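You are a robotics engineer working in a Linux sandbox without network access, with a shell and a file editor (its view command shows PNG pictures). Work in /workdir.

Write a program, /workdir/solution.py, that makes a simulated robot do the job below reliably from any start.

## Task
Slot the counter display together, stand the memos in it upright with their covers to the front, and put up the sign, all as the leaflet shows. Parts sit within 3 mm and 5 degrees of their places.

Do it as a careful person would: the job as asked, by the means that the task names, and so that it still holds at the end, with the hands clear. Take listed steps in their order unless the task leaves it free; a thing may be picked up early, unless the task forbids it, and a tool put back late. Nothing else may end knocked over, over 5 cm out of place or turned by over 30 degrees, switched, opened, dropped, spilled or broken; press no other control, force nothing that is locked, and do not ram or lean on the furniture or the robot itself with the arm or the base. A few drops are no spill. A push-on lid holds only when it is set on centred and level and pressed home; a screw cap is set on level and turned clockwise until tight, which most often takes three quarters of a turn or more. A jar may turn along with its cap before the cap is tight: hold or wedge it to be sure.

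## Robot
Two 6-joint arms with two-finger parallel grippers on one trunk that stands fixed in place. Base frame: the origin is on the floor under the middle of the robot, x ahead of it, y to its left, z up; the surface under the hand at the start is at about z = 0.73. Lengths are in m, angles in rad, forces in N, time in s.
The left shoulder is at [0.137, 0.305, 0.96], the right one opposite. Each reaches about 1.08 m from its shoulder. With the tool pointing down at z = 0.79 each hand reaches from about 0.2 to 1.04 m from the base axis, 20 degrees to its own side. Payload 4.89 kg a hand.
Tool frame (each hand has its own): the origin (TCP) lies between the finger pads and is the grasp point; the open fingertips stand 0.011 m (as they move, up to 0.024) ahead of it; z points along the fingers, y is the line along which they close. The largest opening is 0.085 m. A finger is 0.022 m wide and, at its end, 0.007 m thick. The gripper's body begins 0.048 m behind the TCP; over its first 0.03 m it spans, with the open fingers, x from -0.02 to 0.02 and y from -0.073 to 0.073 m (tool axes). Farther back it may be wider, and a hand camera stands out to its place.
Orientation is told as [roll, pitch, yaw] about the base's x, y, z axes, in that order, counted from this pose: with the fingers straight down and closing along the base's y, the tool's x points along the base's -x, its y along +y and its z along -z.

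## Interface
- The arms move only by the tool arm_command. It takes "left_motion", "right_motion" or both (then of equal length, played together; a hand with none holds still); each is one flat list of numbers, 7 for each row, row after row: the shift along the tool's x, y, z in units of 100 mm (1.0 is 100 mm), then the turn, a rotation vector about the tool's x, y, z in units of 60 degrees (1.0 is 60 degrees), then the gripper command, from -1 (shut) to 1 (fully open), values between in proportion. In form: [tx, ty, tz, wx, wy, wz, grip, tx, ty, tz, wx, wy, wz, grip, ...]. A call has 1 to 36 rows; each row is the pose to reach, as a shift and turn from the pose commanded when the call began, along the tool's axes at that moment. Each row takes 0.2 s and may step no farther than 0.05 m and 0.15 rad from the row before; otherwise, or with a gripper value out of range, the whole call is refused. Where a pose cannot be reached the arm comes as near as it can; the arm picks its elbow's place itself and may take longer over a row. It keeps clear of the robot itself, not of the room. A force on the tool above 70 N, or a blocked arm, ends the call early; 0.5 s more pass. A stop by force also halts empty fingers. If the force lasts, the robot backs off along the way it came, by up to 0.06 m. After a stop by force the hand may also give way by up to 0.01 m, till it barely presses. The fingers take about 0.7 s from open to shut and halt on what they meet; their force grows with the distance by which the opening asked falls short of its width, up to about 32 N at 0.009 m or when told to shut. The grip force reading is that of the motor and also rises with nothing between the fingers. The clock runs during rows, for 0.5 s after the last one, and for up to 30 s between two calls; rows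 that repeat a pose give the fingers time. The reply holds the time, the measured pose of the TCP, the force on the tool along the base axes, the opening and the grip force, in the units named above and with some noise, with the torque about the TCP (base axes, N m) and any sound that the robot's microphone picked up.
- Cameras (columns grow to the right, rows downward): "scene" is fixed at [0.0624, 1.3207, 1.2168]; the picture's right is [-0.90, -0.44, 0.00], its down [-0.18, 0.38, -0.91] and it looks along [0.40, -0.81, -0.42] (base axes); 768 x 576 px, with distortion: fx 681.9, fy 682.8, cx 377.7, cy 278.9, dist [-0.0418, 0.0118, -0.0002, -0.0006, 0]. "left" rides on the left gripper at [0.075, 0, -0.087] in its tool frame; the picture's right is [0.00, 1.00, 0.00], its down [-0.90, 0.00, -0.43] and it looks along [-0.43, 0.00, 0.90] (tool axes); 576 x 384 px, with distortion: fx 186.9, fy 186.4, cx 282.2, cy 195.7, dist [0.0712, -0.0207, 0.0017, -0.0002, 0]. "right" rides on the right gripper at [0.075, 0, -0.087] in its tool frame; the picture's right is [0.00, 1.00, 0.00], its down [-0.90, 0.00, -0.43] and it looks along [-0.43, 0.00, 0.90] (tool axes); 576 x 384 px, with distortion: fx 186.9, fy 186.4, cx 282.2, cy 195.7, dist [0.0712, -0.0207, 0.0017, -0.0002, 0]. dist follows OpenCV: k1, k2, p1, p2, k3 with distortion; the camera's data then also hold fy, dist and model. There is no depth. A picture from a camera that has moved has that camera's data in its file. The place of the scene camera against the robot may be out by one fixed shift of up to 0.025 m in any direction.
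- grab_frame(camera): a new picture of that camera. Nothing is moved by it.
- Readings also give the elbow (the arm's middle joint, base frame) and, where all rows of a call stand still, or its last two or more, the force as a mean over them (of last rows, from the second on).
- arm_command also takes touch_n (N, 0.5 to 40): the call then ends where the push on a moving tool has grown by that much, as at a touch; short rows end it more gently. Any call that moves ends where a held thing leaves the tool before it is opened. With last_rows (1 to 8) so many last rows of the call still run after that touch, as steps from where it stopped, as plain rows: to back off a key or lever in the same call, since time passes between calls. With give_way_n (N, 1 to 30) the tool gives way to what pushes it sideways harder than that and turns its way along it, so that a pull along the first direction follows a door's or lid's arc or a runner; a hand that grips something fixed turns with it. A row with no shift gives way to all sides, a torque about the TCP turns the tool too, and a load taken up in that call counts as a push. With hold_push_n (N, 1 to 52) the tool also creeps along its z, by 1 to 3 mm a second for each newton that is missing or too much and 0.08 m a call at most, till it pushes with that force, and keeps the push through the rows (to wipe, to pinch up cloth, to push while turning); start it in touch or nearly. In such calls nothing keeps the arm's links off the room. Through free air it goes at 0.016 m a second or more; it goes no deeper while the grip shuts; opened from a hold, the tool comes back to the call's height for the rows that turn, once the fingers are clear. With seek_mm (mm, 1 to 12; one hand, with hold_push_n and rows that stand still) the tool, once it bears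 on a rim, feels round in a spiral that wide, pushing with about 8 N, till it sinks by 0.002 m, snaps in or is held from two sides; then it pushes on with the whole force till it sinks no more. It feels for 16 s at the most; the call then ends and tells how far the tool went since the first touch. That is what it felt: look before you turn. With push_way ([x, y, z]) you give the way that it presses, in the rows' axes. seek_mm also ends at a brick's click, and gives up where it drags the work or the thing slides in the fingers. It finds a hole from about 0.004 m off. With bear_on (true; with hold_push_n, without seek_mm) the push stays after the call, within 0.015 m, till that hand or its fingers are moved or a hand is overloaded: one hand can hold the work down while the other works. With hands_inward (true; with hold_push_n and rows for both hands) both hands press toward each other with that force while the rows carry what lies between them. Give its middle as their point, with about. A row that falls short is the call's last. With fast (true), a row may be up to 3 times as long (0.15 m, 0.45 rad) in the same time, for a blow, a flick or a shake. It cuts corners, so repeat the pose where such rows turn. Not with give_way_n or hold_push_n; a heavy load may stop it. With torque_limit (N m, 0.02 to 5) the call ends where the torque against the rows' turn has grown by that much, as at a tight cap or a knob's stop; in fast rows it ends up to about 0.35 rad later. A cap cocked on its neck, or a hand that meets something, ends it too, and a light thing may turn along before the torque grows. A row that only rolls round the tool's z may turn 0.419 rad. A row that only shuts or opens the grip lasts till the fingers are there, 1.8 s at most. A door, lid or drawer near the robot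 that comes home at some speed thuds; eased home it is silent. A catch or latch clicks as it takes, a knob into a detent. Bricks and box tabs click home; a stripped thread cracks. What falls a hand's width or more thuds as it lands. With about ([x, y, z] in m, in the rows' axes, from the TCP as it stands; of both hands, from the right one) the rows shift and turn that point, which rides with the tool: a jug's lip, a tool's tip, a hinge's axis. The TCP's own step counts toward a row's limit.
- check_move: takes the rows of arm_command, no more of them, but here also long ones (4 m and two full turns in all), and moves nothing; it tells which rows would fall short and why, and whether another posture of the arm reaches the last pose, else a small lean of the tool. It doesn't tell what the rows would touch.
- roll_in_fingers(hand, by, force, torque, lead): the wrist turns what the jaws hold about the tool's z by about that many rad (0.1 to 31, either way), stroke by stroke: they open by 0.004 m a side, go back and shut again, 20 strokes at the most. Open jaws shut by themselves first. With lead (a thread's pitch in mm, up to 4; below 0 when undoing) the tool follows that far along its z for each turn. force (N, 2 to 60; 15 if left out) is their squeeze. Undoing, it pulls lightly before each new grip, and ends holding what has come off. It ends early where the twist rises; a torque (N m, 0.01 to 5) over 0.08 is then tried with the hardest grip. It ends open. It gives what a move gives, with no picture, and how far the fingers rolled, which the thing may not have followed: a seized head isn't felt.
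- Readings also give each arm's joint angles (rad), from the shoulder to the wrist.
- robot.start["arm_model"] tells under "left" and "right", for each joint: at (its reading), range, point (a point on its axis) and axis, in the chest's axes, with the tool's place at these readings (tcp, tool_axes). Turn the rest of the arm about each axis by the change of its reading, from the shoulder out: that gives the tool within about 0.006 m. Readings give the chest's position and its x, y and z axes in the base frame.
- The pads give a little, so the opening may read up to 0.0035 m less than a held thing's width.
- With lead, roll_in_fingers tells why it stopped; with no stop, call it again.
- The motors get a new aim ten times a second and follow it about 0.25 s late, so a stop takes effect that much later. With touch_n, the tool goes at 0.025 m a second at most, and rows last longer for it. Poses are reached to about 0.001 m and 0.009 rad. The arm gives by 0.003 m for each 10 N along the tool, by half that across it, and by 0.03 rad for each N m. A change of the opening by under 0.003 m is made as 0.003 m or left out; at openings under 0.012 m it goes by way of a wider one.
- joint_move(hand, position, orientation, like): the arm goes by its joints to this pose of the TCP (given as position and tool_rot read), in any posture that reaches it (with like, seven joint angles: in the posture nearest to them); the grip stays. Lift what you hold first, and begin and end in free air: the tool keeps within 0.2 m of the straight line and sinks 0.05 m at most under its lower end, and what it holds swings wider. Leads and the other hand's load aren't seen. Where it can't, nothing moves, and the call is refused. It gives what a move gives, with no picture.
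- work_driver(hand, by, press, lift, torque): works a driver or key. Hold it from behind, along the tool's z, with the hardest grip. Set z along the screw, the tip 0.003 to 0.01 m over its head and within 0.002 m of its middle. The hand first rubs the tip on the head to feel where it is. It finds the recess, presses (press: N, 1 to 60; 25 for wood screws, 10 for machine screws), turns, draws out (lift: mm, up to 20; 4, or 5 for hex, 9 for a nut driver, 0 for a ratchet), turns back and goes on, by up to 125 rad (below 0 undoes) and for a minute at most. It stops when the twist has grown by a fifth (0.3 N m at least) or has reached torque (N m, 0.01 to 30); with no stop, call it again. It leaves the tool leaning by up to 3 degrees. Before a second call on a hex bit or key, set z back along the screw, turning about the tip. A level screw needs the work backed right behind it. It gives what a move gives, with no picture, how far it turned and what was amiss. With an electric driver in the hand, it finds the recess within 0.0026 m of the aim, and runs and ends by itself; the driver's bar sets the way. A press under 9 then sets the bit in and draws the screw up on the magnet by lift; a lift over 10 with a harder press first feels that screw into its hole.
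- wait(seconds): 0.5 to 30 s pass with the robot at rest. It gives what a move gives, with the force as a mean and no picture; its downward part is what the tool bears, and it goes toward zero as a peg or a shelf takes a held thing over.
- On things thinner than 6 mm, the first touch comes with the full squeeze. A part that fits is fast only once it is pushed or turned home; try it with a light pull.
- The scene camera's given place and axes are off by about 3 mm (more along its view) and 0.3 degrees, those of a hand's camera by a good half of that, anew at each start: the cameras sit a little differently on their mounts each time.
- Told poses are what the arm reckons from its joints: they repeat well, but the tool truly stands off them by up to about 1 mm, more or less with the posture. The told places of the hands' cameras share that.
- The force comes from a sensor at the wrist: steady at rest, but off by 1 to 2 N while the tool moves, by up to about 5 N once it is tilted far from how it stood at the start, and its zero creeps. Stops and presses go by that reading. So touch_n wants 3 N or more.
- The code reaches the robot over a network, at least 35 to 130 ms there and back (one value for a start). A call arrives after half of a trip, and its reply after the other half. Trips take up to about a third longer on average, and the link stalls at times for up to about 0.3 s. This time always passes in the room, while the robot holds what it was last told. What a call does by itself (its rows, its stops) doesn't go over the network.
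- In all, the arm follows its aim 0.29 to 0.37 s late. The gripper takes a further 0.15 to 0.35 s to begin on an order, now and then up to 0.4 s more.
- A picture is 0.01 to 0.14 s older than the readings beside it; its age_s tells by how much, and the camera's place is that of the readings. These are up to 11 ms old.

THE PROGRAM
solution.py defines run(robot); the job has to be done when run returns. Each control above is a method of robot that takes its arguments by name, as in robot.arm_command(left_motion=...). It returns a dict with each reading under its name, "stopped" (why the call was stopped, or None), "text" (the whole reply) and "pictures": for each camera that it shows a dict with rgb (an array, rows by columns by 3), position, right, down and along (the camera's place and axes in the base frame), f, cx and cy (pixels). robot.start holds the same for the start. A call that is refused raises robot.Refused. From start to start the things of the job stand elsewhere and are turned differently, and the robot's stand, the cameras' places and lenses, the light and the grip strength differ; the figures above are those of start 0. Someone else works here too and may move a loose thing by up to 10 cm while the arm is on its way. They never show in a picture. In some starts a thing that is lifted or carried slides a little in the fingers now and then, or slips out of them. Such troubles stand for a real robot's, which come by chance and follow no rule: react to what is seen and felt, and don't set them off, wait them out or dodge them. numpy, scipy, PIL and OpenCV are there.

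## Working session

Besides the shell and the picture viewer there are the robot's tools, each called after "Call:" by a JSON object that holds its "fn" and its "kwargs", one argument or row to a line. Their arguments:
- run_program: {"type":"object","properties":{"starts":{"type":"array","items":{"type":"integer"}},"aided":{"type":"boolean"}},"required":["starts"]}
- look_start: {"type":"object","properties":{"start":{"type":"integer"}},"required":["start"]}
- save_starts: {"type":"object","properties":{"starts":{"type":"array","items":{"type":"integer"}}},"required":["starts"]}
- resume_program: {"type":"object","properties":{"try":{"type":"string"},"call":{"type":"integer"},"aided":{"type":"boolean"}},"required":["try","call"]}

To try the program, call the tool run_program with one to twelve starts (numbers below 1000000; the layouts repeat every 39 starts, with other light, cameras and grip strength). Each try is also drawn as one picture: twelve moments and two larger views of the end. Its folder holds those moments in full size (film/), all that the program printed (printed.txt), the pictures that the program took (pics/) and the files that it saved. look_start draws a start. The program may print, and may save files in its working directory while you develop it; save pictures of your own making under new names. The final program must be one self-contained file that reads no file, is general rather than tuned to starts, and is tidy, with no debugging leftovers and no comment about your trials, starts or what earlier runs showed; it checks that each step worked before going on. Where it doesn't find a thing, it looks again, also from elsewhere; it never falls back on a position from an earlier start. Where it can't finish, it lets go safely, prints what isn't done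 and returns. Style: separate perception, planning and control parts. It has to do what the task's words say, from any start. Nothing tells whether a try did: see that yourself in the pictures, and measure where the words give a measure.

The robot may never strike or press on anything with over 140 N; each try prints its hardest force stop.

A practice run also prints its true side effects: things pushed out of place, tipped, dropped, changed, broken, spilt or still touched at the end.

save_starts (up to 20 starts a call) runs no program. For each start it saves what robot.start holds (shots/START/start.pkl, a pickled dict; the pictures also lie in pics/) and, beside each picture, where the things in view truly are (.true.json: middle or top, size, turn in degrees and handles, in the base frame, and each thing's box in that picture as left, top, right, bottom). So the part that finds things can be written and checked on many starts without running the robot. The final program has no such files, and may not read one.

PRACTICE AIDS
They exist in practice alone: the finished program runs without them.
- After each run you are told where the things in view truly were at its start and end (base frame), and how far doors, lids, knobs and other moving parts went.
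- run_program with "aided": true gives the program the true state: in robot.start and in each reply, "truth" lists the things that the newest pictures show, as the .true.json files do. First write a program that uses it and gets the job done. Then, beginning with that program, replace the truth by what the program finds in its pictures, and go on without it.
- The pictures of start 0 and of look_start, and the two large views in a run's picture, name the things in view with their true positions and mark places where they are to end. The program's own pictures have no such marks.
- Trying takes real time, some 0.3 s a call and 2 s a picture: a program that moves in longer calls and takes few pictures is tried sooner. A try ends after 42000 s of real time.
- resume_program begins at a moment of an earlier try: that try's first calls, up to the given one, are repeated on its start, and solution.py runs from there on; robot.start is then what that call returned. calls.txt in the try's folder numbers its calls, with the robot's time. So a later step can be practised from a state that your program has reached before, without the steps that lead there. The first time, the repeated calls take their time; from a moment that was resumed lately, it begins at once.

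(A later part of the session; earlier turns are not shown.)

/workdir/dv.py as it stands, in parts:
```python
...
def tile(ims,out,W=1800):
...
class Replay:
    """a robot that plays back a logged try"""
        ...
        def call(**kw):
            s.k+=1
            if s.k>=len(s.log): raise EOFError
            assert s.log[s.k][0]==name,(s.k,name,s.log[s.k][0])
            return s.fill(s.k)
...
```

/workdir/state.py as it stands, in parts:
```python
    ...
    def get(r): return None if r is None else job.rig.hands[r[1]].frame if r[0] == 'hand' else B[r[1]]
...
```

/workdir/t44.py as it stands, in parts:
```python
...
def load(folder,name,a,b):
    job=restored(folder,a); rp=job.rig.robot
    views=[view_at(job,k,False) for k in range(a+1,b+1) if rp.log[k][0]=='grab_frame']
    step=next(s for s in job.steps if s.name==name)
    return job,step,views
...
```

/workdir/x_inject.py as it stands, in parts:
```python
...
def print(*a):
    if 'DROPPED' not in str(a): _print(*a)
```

```bash
cd /workdir && export OMP_NUM_THREADS=1; cat > sh2.py <<'E'
"""sh2.py folder:call[s|h] ... : tile pictures of several tries"""
from dv import *
ims=[]; R={}
for a in sys.argv[1:]:
    f,a=a.split(':'); rp=R.setdefault(f,None) or Replay('runs/'+f); R[f]=rp
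    k=int(a.rstrip('sh')); k=next(i for i in sorted(rp.index) if i>=k and (a[-1]!='s' or 'scene' in rp.index[i]) and (a[-1]!='h' or 'scene' not in rp.index[i]))
    im=cv2.imread(rp.index[k]); cv2.putText(im,f[4:]+' '+str(k),(5,20),0,.7,(0,0,255),2); ims.append(im)
tile(ims,'v/a.jpg',W=1740 if len(ims)>1 else 768)
E
python3 sh2.py 024_start23:121h 024_start23:123h 024_start23:127h 024_start6:157h 024_start6:159h 024_start6:163h 024_start1:557h 024_start1:559h 024_start1:563h; ls runs/024_start13 runs/024_start13/film; python3 - <<'E'
import pickle
log=pickle.load(open('/workdir/runs/024_start13/log.pkl','rb'))
for k in (103,104): print(log[k][2]['text'][:1500]); print()
log=pickle.load(open('/workdir/runs/024_start1/log.pkl','rb'))
for k in range(545,551): print(k,log[k][0],{a:b for a,b in log[k][1].items() if 'motion' not in a},log[k][2].get('left_position'),log[k][2].get('left_force'),log[k][2].get('stopped'))
E
```

```text
runs/024_start13:
calls.txt
film
film.png
log.pkl
notes.txt
pics
printed.txt
solution.py
states.pkl

runs/024_start13/film:
00_0s.png
01_19s.png
02_59s.png
03_65s.png
04_82s.png
05_94s.png
06_116s.png
07_132s.png
08_154s.png
09_180s.png
10_234s.png
11_269s.png
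clock: 226.0
left_position: [0.6392, -0.2075, 1.0599]
left_tool_rot: [-1.569, -1.133, 1.044]
left_force: [-1.7, 0.6, -0.5]
left_torque: [0.12, 0.09, 0.1]
left_grip_width: 0.0727
left_finger_force: 37.4
left_joint angles: [0.724, 0.881, 0.0, 1.449, 3.901, 1.77, 0.438]
left_elbow: [0.3011, 0.197, 1.2302]
right_position: [0.5967, -0.2734, 1.0264]
right_tool_rot: [2.972, 0.324, 1.002]
right_force: [1.7, -2.8, -2.1]
right_torque: [-0.3, -0.36, 0.05]
right_grip_width: 0.0209
right_finger_force: 0.1
right_joint angles: [-0.141, 1.175, 0.0, 1.358, -0.585, 1.206, -1.965]
right_elbow: [0.449, -0.468, 1.1241]
right joints allow a turn about the tool's z of: [4.887, -1.047]
chest position: [-0.0001, 0.0002, 0.96]
chest axes: [[1.0, 0.0001, 0.0], [-0.0001, 1.0, -0.0001], [0.0, 0.0001, 1.0]]

clock: 226.9
left_position: [0.6389, -0.2069, 1.0598]
left_tool_rot: [-1.569, -1.133, 1.044]
left_force: [-2.0, 0.5, 0.1]
left_torque: [0.17, 0.15, 0.13]
left_grip_width: 0.0727
left_finger_force: 37.3
left_joint angles: [0.724, 0.881, 0.0, 1.449, 3.901, 1.77, 0.438]
left_elbow: [0.3011, 0.197, 1.2302]
right_position: [0.6008, -0.2703, 1.0221]
right_tool_rot: [2.988, 0.342, 1.003]
right_force: [1.7, -2.7, -2.1]
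right_torque: [-0.28, -0.36, 0.06]
right_grip_width: 0.0209
right_finger_force: 0.1
right_joint angles: [-0.138, 1.185, 0.0, 1.354, -0.602, 1.197, -1.974]
right_elbow: [0.451, -0.4671, 1.1199]
right joints allow a turn about the tool's z of: [4.887, -1.047]
the right forearm leant on something, up to 22 N
chest position: [-0.0005, 0.0003, 0.96]
chest axes: [[1.0, 0.0, 0.0004], [0.0, 1.0, -0.0002], [-0.0004, 0.0002, 1.0]]
stops so far: 1
stopped in row 2 (right hand): the arm was blocked (forearm on something outside); the commanded pose is now the measured one

545 arm_command {} [0.733, -0.1233, 0.8663] [0.3, -0.1, -0.2] None
546 arm_command {} [0.9536, 0.2483, 0.8179] [0.4, -0.5, 0.2] None
547 arm_command {} [0.9536, 0.2481, 0.7907] [0.3, 0.2, 0.5] None
548 arm_command {'touch_n': 4} [0.9538, 0.2483, 0.7827] [0.0, -0.3, 1.2] stopped in row 9 (left hand): the force on the tool changed by as much as was asked; the commanded pose now lies on the row's line, as far along as the tool got
549 arm_command {'hold_push_n': 5} [0.9341, 0.2447, 0.7776] [1.2, 0.0, 0.3] None
550 arm_command {} [0.9339, 0.2446, 0.8138] [0.5, 0.0, -0.3] None
```

View /workdir/v/a.jpg

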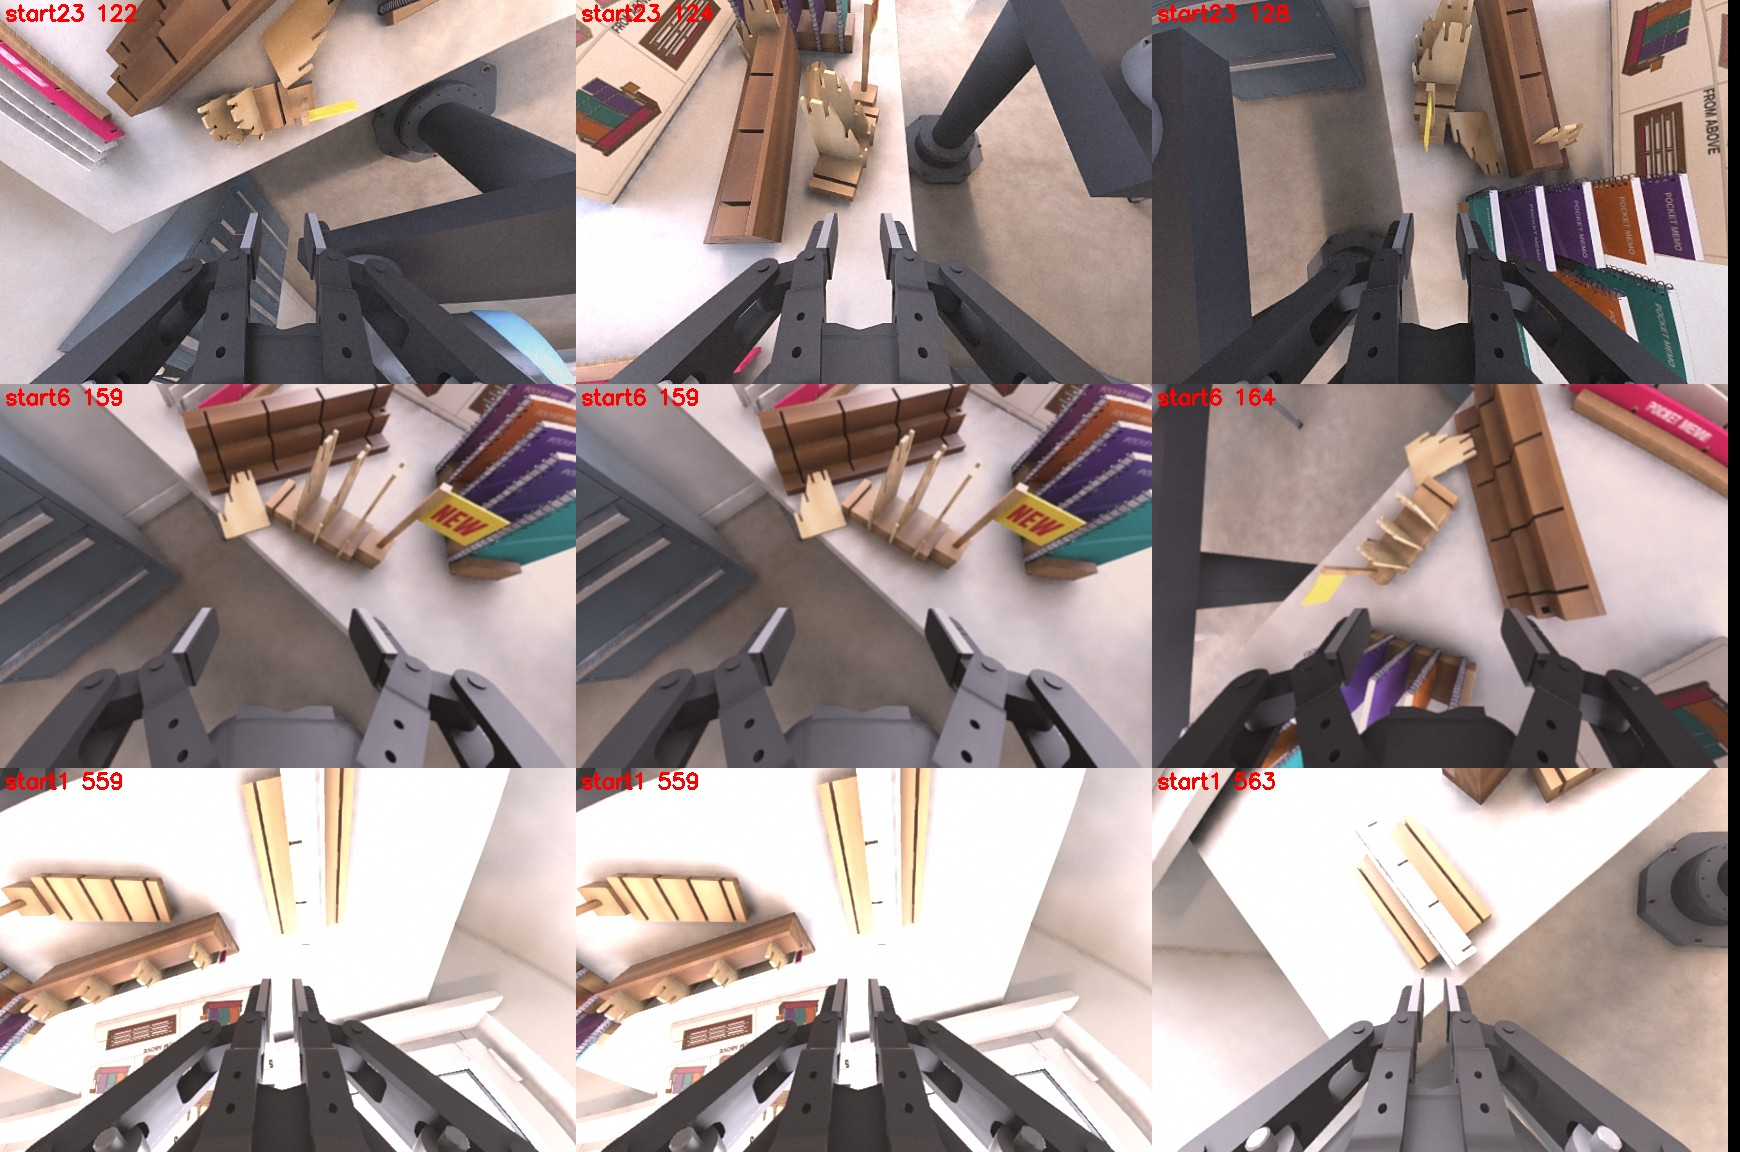

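```bash
cd /workdir && export OMP_NUM_THREADS=1; for s in 8 124; do echo "=== $s"; grep -n -E "dropping sign" -A60 runs/024_start$s/notes.txt | grep -E "dropping|lost part|loose|handover|drag|TROUBLE|SKIPPED|DROP|stopped|== |fallen" | cut -c1-200 | head -14; done; cat src/b_kit.py | sed -n 1,251p
```

```text
=== 8
812:[1062] dropping sign [ 4.3  -9.96  0.   -0.81  1.49 -0.5 ]
813-[1064] DROP sign [483.6  349.09 829.09  -0.2    0.06 -81.13]
814-[1064] TROUBLE sign DROPPED
817-[1081] fallen sign 0.39 0.39 0.36 0.35 0.35 | 0.48/0.39 0.47/0.47 0.32/0.41 0.39/0.39 0.39/0.39 0.42/0.42 0.28/0.27 0.24/0.24 0.38/0.36 0.24/0.24 0.20/0.21 0.16/0.16
819-[1081] lost part 0.39 0.18 [739.63 256.23 757.75  19.76 -30.16 -97.27]
821-[1097] fallen sign 0.39 0.36 0.35 0.34 0.34 | 0.36/0.36 0.37/0.37 0.02/0.02 -0.09/-0.07 0.40/0.40 0.38/0.38 0.32/0.31 0.35/0.35 0.37/0.36 0.20/0.20 0.16/0.17 0.12/0.12
824-[1097] lost part 0.40 0.18 [605.63 508.56 796.75  70.9   67.42 -67.24]
825-[1097] TROUBLE sign the part is not to be found
828-[1113] fallen sign 0.40 0.37 0.36 0.36 0.34 | 0.39/0.40 0.36/0.37 0.20/0.19 0.22/0.22 0.40/0.40 0.48/0.38 0.27/0.27 0.22/0.32 0.33/0.31 0.24/0.24 0.20/0.21 0.18/0.18
830-[1113] lost part 0.38 0.18 [603.54 473.62 751.38  -3.6    4.92 -91.39]
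832-[1128] fallen sign 0.46 0.43 0.42 0.42 0.42 | 0.46/0.46 0.46/0.46 -0.06/-0.06 -0.00/0.01 0.41/0.41 0.41/0.41 0.24/0.24 0.22/0.22 0.42/0.42 0.42/0.42 0.36/0.36 0.30/0.29
835-[1128] lost part 0.46 0.10 [603.5  337.14 796.81 -74.44  60.44  58.45]
836-[1128] TROUBLE sign the part is not to be found
839-[1146] fallen sign 0.42 0.39 0.36 0.36 0.35 | 0.41/0.41 0.39/0.40 0.19/0.18 0.19/0.19 0.39/0.39 0.37/0.36 0.22/0.22 0.31/0.30 0.37/0.37 0.38/0.37 0.31/0.30 0.30/0.30
=== 124
933:[1212] dropping sign [-1.21  9.53  0.   -4.48  0.69  4.27]
934-[1214] DROP sign [ 645.27   29.15  818.47   -2.45    5.69 -154.34]
935-[1214] TROUBLE sign DROPPED
938-[1233] fallen sign 0.79 0.78 0.78 0.74 0.60 | 0.81/0.79 0.59/0.57 0.20/0.22 0.38/0.40 0.81/0.79 0.59/0.57 0.24/0.26 0.38/0.40 0.81/0.79 0.59/0.57 0.24/0.26 0.38/0.40
940-[1233] lost part 0.79 0.15 [ 660.62    1.33  733.89  -40.63 -104.11  106.9 ]
941-[1233] == sign right [  0.   -22.46  60.   -69.28  69.28  69.28]
944-[1237] loose 0.74 [ 1.38 -0.27 -0.84 -0.72 -0.07  0.13]
947-[1242] handover [ 728.97   -7.14 1034.98  -41.56   79.79    3.95] [  0.     0.   131.96 180.    -0.     0.  ]
949-[1249] stopped stopped in row 4 (left hand): the force on the tool changed by as much as was asked; the commanded pose now lies on the row's line, as far along as the tool got [0.  0.1 1.2]
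950-[1249] TROUBLE sign the fingers met something
952-[1251] handover [727.72  -3.98 975.4  -42.75  79.05   2.35] [  0.     0.   131.96 180.    -0.     0.  ]
954-[1258] stopped stopped in row 4 (left hand): the force on the tool changed by as much as was asked; the commanded pose now lies on the row's line, as far along as the tool got [-0.4 -0.6  0.5]
955-[1258] TROUBLE sign the fingers met something
957-[1260] handover [ 727.86   -3.8  1036.21  -43.03   78.37    2.66] [  0.     0.   131.96 180.    -0.     0.  ]
# ======================================================================================
# The kit: shapes of its parts, and their places as the leaflet shows them.
# A part's frame: x along its face, y through it from front to back, z up from its foot.
# ======================================================================================

TABLE_Z = 0.73
X, Y, Z = np.eye(3)


class Shape:
    """Solid boxes, sampled edges (each with the normals of its two faces) and coloured marks."""

    def __init__(self, name, *spans):
        self.name = name
        self.boxes = Boxes.drawn(*spans)
        self.edges = np.zeros((0, 4, 3))
        self.marks = []

    @property
    def middle(self):
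        return (self.edges[:, 0].min(0) + self.edges[:, 0].max(0)) / 2

    def edge(self, a, b, face, other_face, spacing=4.0):
        a, b = np.array(a, float), np.array(b, float)
        count = int(round(norm(b - a) / spacing))
        rows = [[(a + (b - a) * (k + 0.5) / count) * MM, unit(b - a), face, other_face] for k in range(count)]
        self.edges = np.concatenate([self.edges, np.reshape(rows, (-1, 4, 3))])
        return self

    def prism(self, outline, low, high, axis=1, spacing=4.0):
        """The edges of an anticlockwise outline that is drawn out along one axis."""
        def point(uv, w):
            return np.insert(np.array(uv, float), axis, w)

        ends = list(zip(outline, outline[1:] + outline[:1]))
        rims = [unit(point((b[1] - a[1], a[0] - b[0]), 0)) for a, b in ends]
        for k, (a, b) in enumerate(ends):
            for w, sign in ((low, -1), (high, 1)):
                self.edge(point(a, w), point(b, w), rims[k], point((0, 0), sign), spacing)
            if rims[k] @ rims[k - 1] < 0.8:
                self.edge(point(a, low), point(a, high), rims[k], rims[k - 1], spacing)
        return self

    def block(self, x0, x1, y0, y1, z0, z1, spacing=4.0):
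        return self.prism([(x0, z0), (x1, z0), (x1, z1), (x0, z1)], y0, y1, spacing=spacing)

    def mark(self, look, xs, ys, z, weight=1.0):
        """Points with this look from wherever they are seen (or seldom, with a weight below 0).

        A look is a colour, or "edge": one along x, or with a weight below 0 one along y.
        """
        self.marks.append((look, np.array(list(itertools.product(xs, ys, [z])), float) * MM, weight))
        return self


SLOTS_X = (-132, -44, 44, 132)
RAILS_YZ = ((-28.5, 12), (-9.5, 42), (9.5, 72), (28.5, 72))
POCKETS_X = (-88, 0, 88)
POCKETS_YZ = ((-19, 12), (0, 42), (19, 72))
SIGN_XYZ = (154, 0, 16)
TOP_STEP_Y = 25.8
COLUMNS = ("orange", "teal", "purple")


def base_shape():
    end, side, low, high, slot, wall, hole = 164, 44.3, -11.7, 7.3, 2.3, 36.8, 4.3
    shape = Shape("base", (-end, end, -side, side, 0, 12), (-end, end, low, side, 0, 42),
                  (-end, end, high, side, 0, 72))
    shape.prism([(-side, 0), (side, 0), (side, 72), (high, 72), (high, 42), (low, 42), (low, 12), (-side, 12)],
                -end, end, axis=0, spacing=6)
    stairs = [(-wall, 12), (low, 12), (low, 42), (high, 42), (high, 72), (wall, 72)]
    for x in SLOTS_X:
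        for (a, b), face in zip(zip(stairs, stairs[1:]), itertools.cycle((Z, -Y))):
            for sign in (-1, 1):
                shape.edge((x + sign * slot, *a), (x + sign * slot, *b), face, face, 2.5)
        for y, z in (stairs[0], stairs[-1]):
            shape.edge((x - 1, y, z), (x + 1, y, z), Z, Z, 1)
    x, y = SIGN_XYZ[:2]
    for sign in (-1, 1):
        shape.edge((x + sign * hole, y - 3, 42), (x + sign * hole, y + 3, 42), Z, Z, 1.5)
        shape.edge((x - 3, y + sign * hole, 42), (x + 3, y + sign * hole, 42), Z, Z, 1.5)
    along = range(-156, 157, 24)
    shape.mark("walnut", along, (14, 37), 72).mark("walnut", along, (-37, 0, 37), 12)
    shape.mark("walnut", along, (52,), 72, -0.4).mark("walnut", along, (-52,), 12, -0.4)
    shape.mark("walnut", (-172, 172), (14, 37), 72, -0.3).mark("walnut", (-172, 172), (-37, -14), 12, -0.3)
    return shape.mark("edge", along, (side,), 72, 0.6).mark("edge", along, (-side,), 12, 0.4)


def upright_shape():
    shape = Shape("upright", (-36.5, -26, -2, 2, 0, 28), (-36.5, -31, -2, 2, 0, 46), (-26, -7, -2, 2, 0, 58),
                  (-20, -12, -2, 2, 0, 70), (-7, 36.5, -2, 2, 0, 88), (2, 36.5, -2, 2, 0, 106))
    shape.mark("birch", (-20, 0, 15, 30), (0,), 40).mark("birch", (5, 20, 32), (0,), 84)
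    shape.mark("birch", (-46, 46), (0,), 40, -0.5).mark("edge", (8, 20, 32), (0,), 106, 0.6)
    return shape.prism([
        (-35.5, 0), (35.5, 0), (36.5, 1), (36.5, 104.3), (35, 106), (32.3, 106), (30.8, 104.3), (30.8, 88),
        (26.2, 88), (26.2, 104.3), (24.7, 106), (13.3, 106), (11.8, 104.3), (11.8, 88), (7.2, 88), (7.2, 103),
        (5.5, 105.7), (-6, 80), (-7.2, 74), (-7.2, 58), (-11.8, 58), (-11.8, 73), (-13.5, 75.7), (-25, 50),
        (-26.2, 44), (-26.2, 28), (-30.8, 28), (-30.8, 44.3), (-32.3, 46), (-35, 46), (-36.5, 44.3), (-36.5, 1),
    ], -2, 2, spacing=3)


def rail_shape(name, colour):
    outline = [(-144, 40), (-144, 1.5), (-142.5, 0)]
    for x in SLOTS_X:
        outline += [(x - 3.8, 0), (x - 2.3, 1.5), (x - 2.3, 20), (x + 2.3, 20), (x + 2.3, 1.5), (x + 3.8, 0)]
    shape = Shape(name, (-144, 144, -2, 2, 0, 40))
    shape.prism(outline + [(142.5, 0), (144, 1.5), (144, 40)], -2, 2, spacing=4.5)
    for sign in (-1, 1):
        shape.edge((sign * 144, -1, 40), (sign * 144, 1, 40), Z, sign * X, 0.7)
    along = range(-135, 136, 30)
    shape.mark("edge", along, (0,), 40).mark(colour, along, (0,), 24, 3.0 if colour == "crimson" else 0.3)
    return shape.mark("crimson", (-155, 155), (0,), 24, -0.5)


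def memo_shape():
    shape = Shape("memo", (-40.5, 40.5, -4, 4, 0, 127))
    shape.block(-35.5, 40.5, -4, 4, 0, 127)
    shape.mark("cover", (-25, 0, 30), (0,), 84).mark("cover", (-50, 50), (0,), 106, -0.4)
    shape.mark("edge", (-30, -10, 10, 33), (0,), 127).mark("plain", (-25, 0, 30), (0,), 127, 0.4)
    return shape.edge((40.5, -2.5, 127), (40.5, 2.5, 127), Z, X, 1)


def sign_shape():
    shape = Shape("sign", (-4, 4, -4, 4, 0, 122), (4, 54, -1, 1, 84, 120))
    shape.block(-4, 4, -4, 4, 0, 122, 3)
    return shape.block(4, 54, -1, 1, 84, 120, 3).mark("yellow", (15, 30, 45), (0,), 104)


def leaflet_shape():
    """An A3 sheet that leans back by 30 degrees on its stand."""
    slope, face = np.array([0, 0.5, 0.866]), np.array([0, -0.866, 0.5])
    shape = Shape("leaflet", (-210, 210, 10, 190, 0, 6))
    sheet = Boxes.bars(np.zeros((1, 3)), 300 * MM * slope[None], X, np.array([210, 2]) * MM).at(pose(-3 * MM * face))
    shape.boxes = Boxes.join([shape.boxes, sheet])
    corners = [-210 * X, 210 * X, 210 * X + 297 * slope, -210 * X + 297 * slope]
    for a, b in zip(corners, corners[1:] + corners[:1]):
        shape.edge(a, b, face, face, 8)
    panels = (-165, -135, -65, -35, 35, 65, 135, 165)
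    for xs, up, weight in ((panels, 218, 1), (panels, 135, 1), ((-130, -100, -75, 20, 90, 160), 48, 1),
                           ((-200, -185, -25, -5, 200), 48, -0.7), ((-203, -100, 0, 97, 203), 135, -0.7)):
        shape.mark("dark", xs, (up * slope[1],), up * slope[2], weight)
    return shape.mark("edge", range(-200, 201, 40), (297 * slope[1],), 297 * slope[2])


def rack_shape(name, slots, width, *spans):
    """A wooden rack with slots of this width across its first block."""
    shape = Shape(name, *spans)
    for span in spans:
        x0, x1, y0, y1, _, top = span
        shape.block(*span, spacing=6).mark("wood", (x0 + 8, 0, x1 - 8), (y0 + 8, y1 - 8), top, 0.5)
    x0, x1, _, _, _, top = spans[0]
    for y, side in itertools.product(slots, (-0.5, 0.5)):
        shape.edge((x0, y + side * width, top), (x1, y + side * width, top), Z, Z, 8)
    return shape


BASE, UPRIGHT, MEMO, SIGN, LEAFLET = base_shape(), upright_shape(), memo_shape(), sign_shape(), leaflet_shape()
NAME_RAIL, RAIL = rail_shape("name rail", "crimson"), rail_shape("rail", "plain")
UPRIGHT_SLOTS, RAIL_SLOTS = (60, 20, -20, -60), (-54, -18, 18, 54)
LONG_SLOTS, SHORT_SLOTS = (-84, -42, 0, 42, 84), (-63, -21, 21, 63)
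UPRIGHT_RACK = rack_shape("upright rack", UPRIGHT_SLOTS, 4.6, (-31.6, 31.6, -76.4, 76.4, 0, 22),
                          (-20, 20, -112, -76.4, 0, 30.2))
RAIL_RACK = rack_shape("rail rack", RAIL_SLOTS, 4.8, (-109.2, 109.2, -70, 70, 0, 18.8))
LONG_RACK = rack_shape("long memo rack", LONG_SLOTS, 9, (-29.8, 29.8, -102.4, 102.4, 0, 30))
SHORT_RACK = rack_shape("short memo rack", SHORT_SLOTS, 9, (-29.8, 29.8, -81.4, 81.4, 0, 30))

TITLES = {MEMO: (range(-20, 21, 2), range(106, 127), 5), NAME_RAIL: (range(-36, 37, 3), range(18, 40), 8)}
# For parts that lie about: a colour with its weight and where it shows (xs, zs), and the pale print on the
# front (-1) and the back (1) as (side, x0, x1, z0, z1, paleness).
COATS = {UPRIGHT: ("birch", 0.3, (-20, 0, 25), (10, 32, 54)), SIGN: ("yellow", 0.3, (15, 30, 45), (92, 112)),
         NAME_RAIL: ("crimson", 0.5, range(-135, 136, 30), (10, 30)), RAIL: ("plain", 0.1, range(-135, 136, 30), (20,)),
         MEMO: ("cover", 0.5, (-25, 0, 30), (10, 45, 80, 115))}
PRINTS = {MEMO: ((-1, -26, 28, 112, 119, 0.3), (-1, 11, 33, 9, 16, 0.5), (1, -11, 15, 9, 19, 0.5)),
          NAME_RAIL: ((-1, -34, 34, 25, 33, 0.5),)}
RACK_PLAY = {UPRIGHT: spread(0.8, 0.4, 0.1, 1.2, 0.1, 0.3), SIGN: spread(0.7, 0.7, 0.3, 2.5, 2.5, 4),
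             NAME_RAIL: spread(1, 0.4, 0.1, 2, 0.03, 0.2), RAIL: spread(1, 0.4, 0.1, 2, 0.03, 0.2),
             MEMO: spread(1, 0.6, 0.1, 1.2, 0.1, 0.5)}
RACK_SEATS = {
    UPRIGHT_RACK: [(UPRIGHT, standing(0, y * MM, 6 * MM)) for y in UPRIGHT_SLOTS]
    + [(SIGN, standing(0, -96.5 * MM, 8.5 * MM, -90 * DEG))],
    RAIL_RACK: [(NAME_RAIL if y < -50 else RAIL, standing(0, y * MM, 6 * MM)) for y in RAIL_SLOTS],
    LONG_RACK: [(MEMO, standing(0, y * MM, 6 * MM)) for y in LONG_SLOTS],
    SHORT_RACK: [(MEMO, standing(0, y * MM, 6 * MM)) for y in SHORT_SLOTS],
}


WIDEST = 0.085
CAMERA_PLACE = np.array([0.075, 0, -0.087])


def finger_tip(opening):
    """How far the fingertips stand ahead of the TCP, in millimetres."""
    return 24 - 57 + np.sqrt(57 ** 2 - (opening / MM / 2 - 6.2) ** 2)


def gripper_boxes(opening, with_camera=True):
    """The gripper in the tool frame."""
    w, tip = opening / MM / 2, finger_tip(opening)
    spans = [(-20, 20, -25, 25, -75, -48), (-30, 30, -43, 43, -95, -68), (-39, 39, -39, 39, -145, -88),
             (-57, -28, -18, 18, -120, -78)]
    if with_camera:
        spans += [(30, 101, -16, 16, -132, -96), (78, 96, -16, 16, -96, -82)]
    starts, ends, halves = [], [], []
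    for s in (-1, 1):
        spans += [(-11, 11, s * w, s * (w + 6.5), tip - 37.5, tip),
                  (-7.5, 7.5, s * w, s * (w + 13.3), tip - 45, tip - 6)]
        inner, outer = (0, s * (w + 7), tip - 44), (0, s * (w + 24), tip - 50)
        starts += [inner, outer, inner]
        ends += [(0, s * 13, -77), (0, s * (58 + w / 4), -72 - w / 2.5), outer]
        halves += [(19.5, 7), (14, 7.5), (8, 6)]
    starts, ends = np.array(starts) * MM, np.array(ends) * MM
    beyond = unit(ends - starts) * 6 * MM
    return Boxes.join([Boxes.drawn(*spans), Boxes.bars(starts - beyond, ends + beyond, X, np.array(halves) * MM)])


def gripper_outline():
    """Edges of the wide open gripper that its own camera sees against the room: pads, inner links and body."""
    shape = Shape("gripper")
    ends = (((10.3, 43.6, 7.4), (10.3, 49, 8)), ((10.3, 49.5, 6.6), (10.3, 49.5, 1.6)),
            ((-10.8, 42.6, 3.5), (-10.8, 42.6, -24.5)), ((-4.7, 41.9, 8.6), (8.3, 41.9, 8.6)),
            ((18.9, 29, -50.4), (18.9, 20.4, -60.4)), ((10.6, 9, -49.4), (10.6, 14, -49.4)))
    for (a, b), side in itertools.product(ends, (-1, 1)):
        shape.edge(np.multiply(a, (1, side, 1)), np.multiply(b, (1, side, 1)), X, -Z, 1)
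    return shape


class Body:
    """A thing in the room: its shape, its pose on whatever carries it, and its play about its seat there."""

    def __init__(self, shape, local, parent=None, play=None):
        self.shape, self.local, self.parent = shape, local, parent
        self.seat, self.play = local, play
        self.colour = self.origin = None

    @property
    def pose(self):
        return self.local if self.parent is None else self.parent.pose @ self.local

    @property
    def boxes(self):
        return self.shape.boxes.at(self.pose)

    def lineage(self):
        return [self] + (self.parent.lineage() if self.parent else [])

    def hand_to(self, parent, play, seat=None):
        """Change what carries this body, leaving it where it is."""
        self.local = self.pose if parent is None else inv(parent.pose) @ self.pose
        self.parent, self.play, self.seat = parent, play, self.local if seat is None else seat
```

```bash
cd /workdir && export OMP_NUM_THREADS=1; sed -n 944,951p runs/024_start124/notes.txt | cut -c1-200;  python3 sh2.py 024_start8:1072h 024_start8:1076h 024_start8:1078h 024_start124:1226h 024_start124:1236h 024_start124:1245h 024_start124:1246s; python3 - <<'E'
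import pickle
log=pickle.load(open('/workdir/runs/024_start124/log.pkl','rb'))
for k in range(1238,1250): print(k,log[k][0],{a:b for a,b in log[k][1].items() if 'motion' not in a},*[log[k][2].get(x) for x in ('left_position','left_force','left_grip_width','right_position','right_force','right_grip_width')])
E
```

```text
[1237] loose 0.74 [ 1.38 -0.27 -0.84 -0.72 -0.07  0.13]
[1240] settle 0 0.31
[1241] gripped 7.90 [0.3 0.4 1.1] [-0.66  0.03 -0.13  0.12 -0.07  0.06]
[1242] handover [ 728.97   -7.14 1034.98  -41.56   79.79    3.95] [  0.     0.   131.96 180.    -0.     0.  ]
[1247] locate sign 0.48 0.60 [ 0.74 -0.5  -1.86 -0.01  1.91  0.15] 0.35/93 0.78/195
[1249] stopped stopped in row 4 (left hand): the force on the tool changed by as much as was asked; the commanded pose now lies on the row's line, as far along as the tool got [0.  0.1 1.2]
[1249] TROUBLE sign the fingers met something
[1249] STATE 
1238 arm_command {} [0.3378, 0.5793, 1.1592] [1.0, -0.7, -0.9] 0.0847 [0.62, -0.0409, 0.7867] [0.4, 0.6, 0.9] 0.02
1239 arm_command {'touch_n': 5} [0.3378, 0.5794, 1.1592] [0.9, -0.8, -1.0] 0.0847 [0.6219, -0.0434, 0.7569] [0.2, 0.2, 1.1] 0.02
1240 arm_command {} [0.3379, 0.5794, 1.1592] [1.1, -0.7, -1.1] 0.0847 [0.6219, -0.0433, 0.7568] [0.4, 0.3, 0.7] 0.02
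1241 arm_command {} [0.3378, 0.5794, 1.1592] [1.0, -0.8, -0.8] 0.0847 [0.6219, -0.0434, 0.7568] [0.3, 0.4, 1.1] 0.0079
1242 arm_command {'touch_n': 7} [0.3378, 0.5794, 1.1592] [1.0, -0.8, -0.8] 0.0847 [0.6221, -0.0431, 0.7928] [0.4, 0.6, 1.1] 0.0079
1243 arm_command {} [0.3378, 0.5794, 1.1592] [1.3, -0.5, -1.0] 0.0847 [0.7656, 0.0116, 1.034] [0.3, 1.7, -0.1] 0.0079
1244 arm_command {} [0.3379, 0.5794, 1.1592] [0.7, -0.8, -1.0] 0.0847 [0.7289, -0.0072, 1.0352] [0.9, 1.8, 0.0] 0.0079
1245 arm_command {} [0.7226, 0.049, 1.1443] [-0.2, -1.1, -0.6] 0.024 [0.7289, -0.0072, 1.0347] [0.6, 1.9, -0.6] 0.0079
1246 grab_frame {'camera': 'left'} None None None None None None
1247 grab_frame {'camera': 'scene'} None None None None None None
1248 arm_command {} [0.7285, 0.0378, 1.1312] [-0.5, -0.6, -0.5] 0.024 [0.7289, -0.0069, 1.0347] [0.6, 1.4, -0.7] 0.0079
1249 arm_command {'touch_n': 5} [0.7338, 0.0306, 1.1099] [0.0, 0.1, 1.2] 0.0244 [0.7295, -0.0075, 1.0328] [0.2, 1.5, -1.3] 0.0079
```

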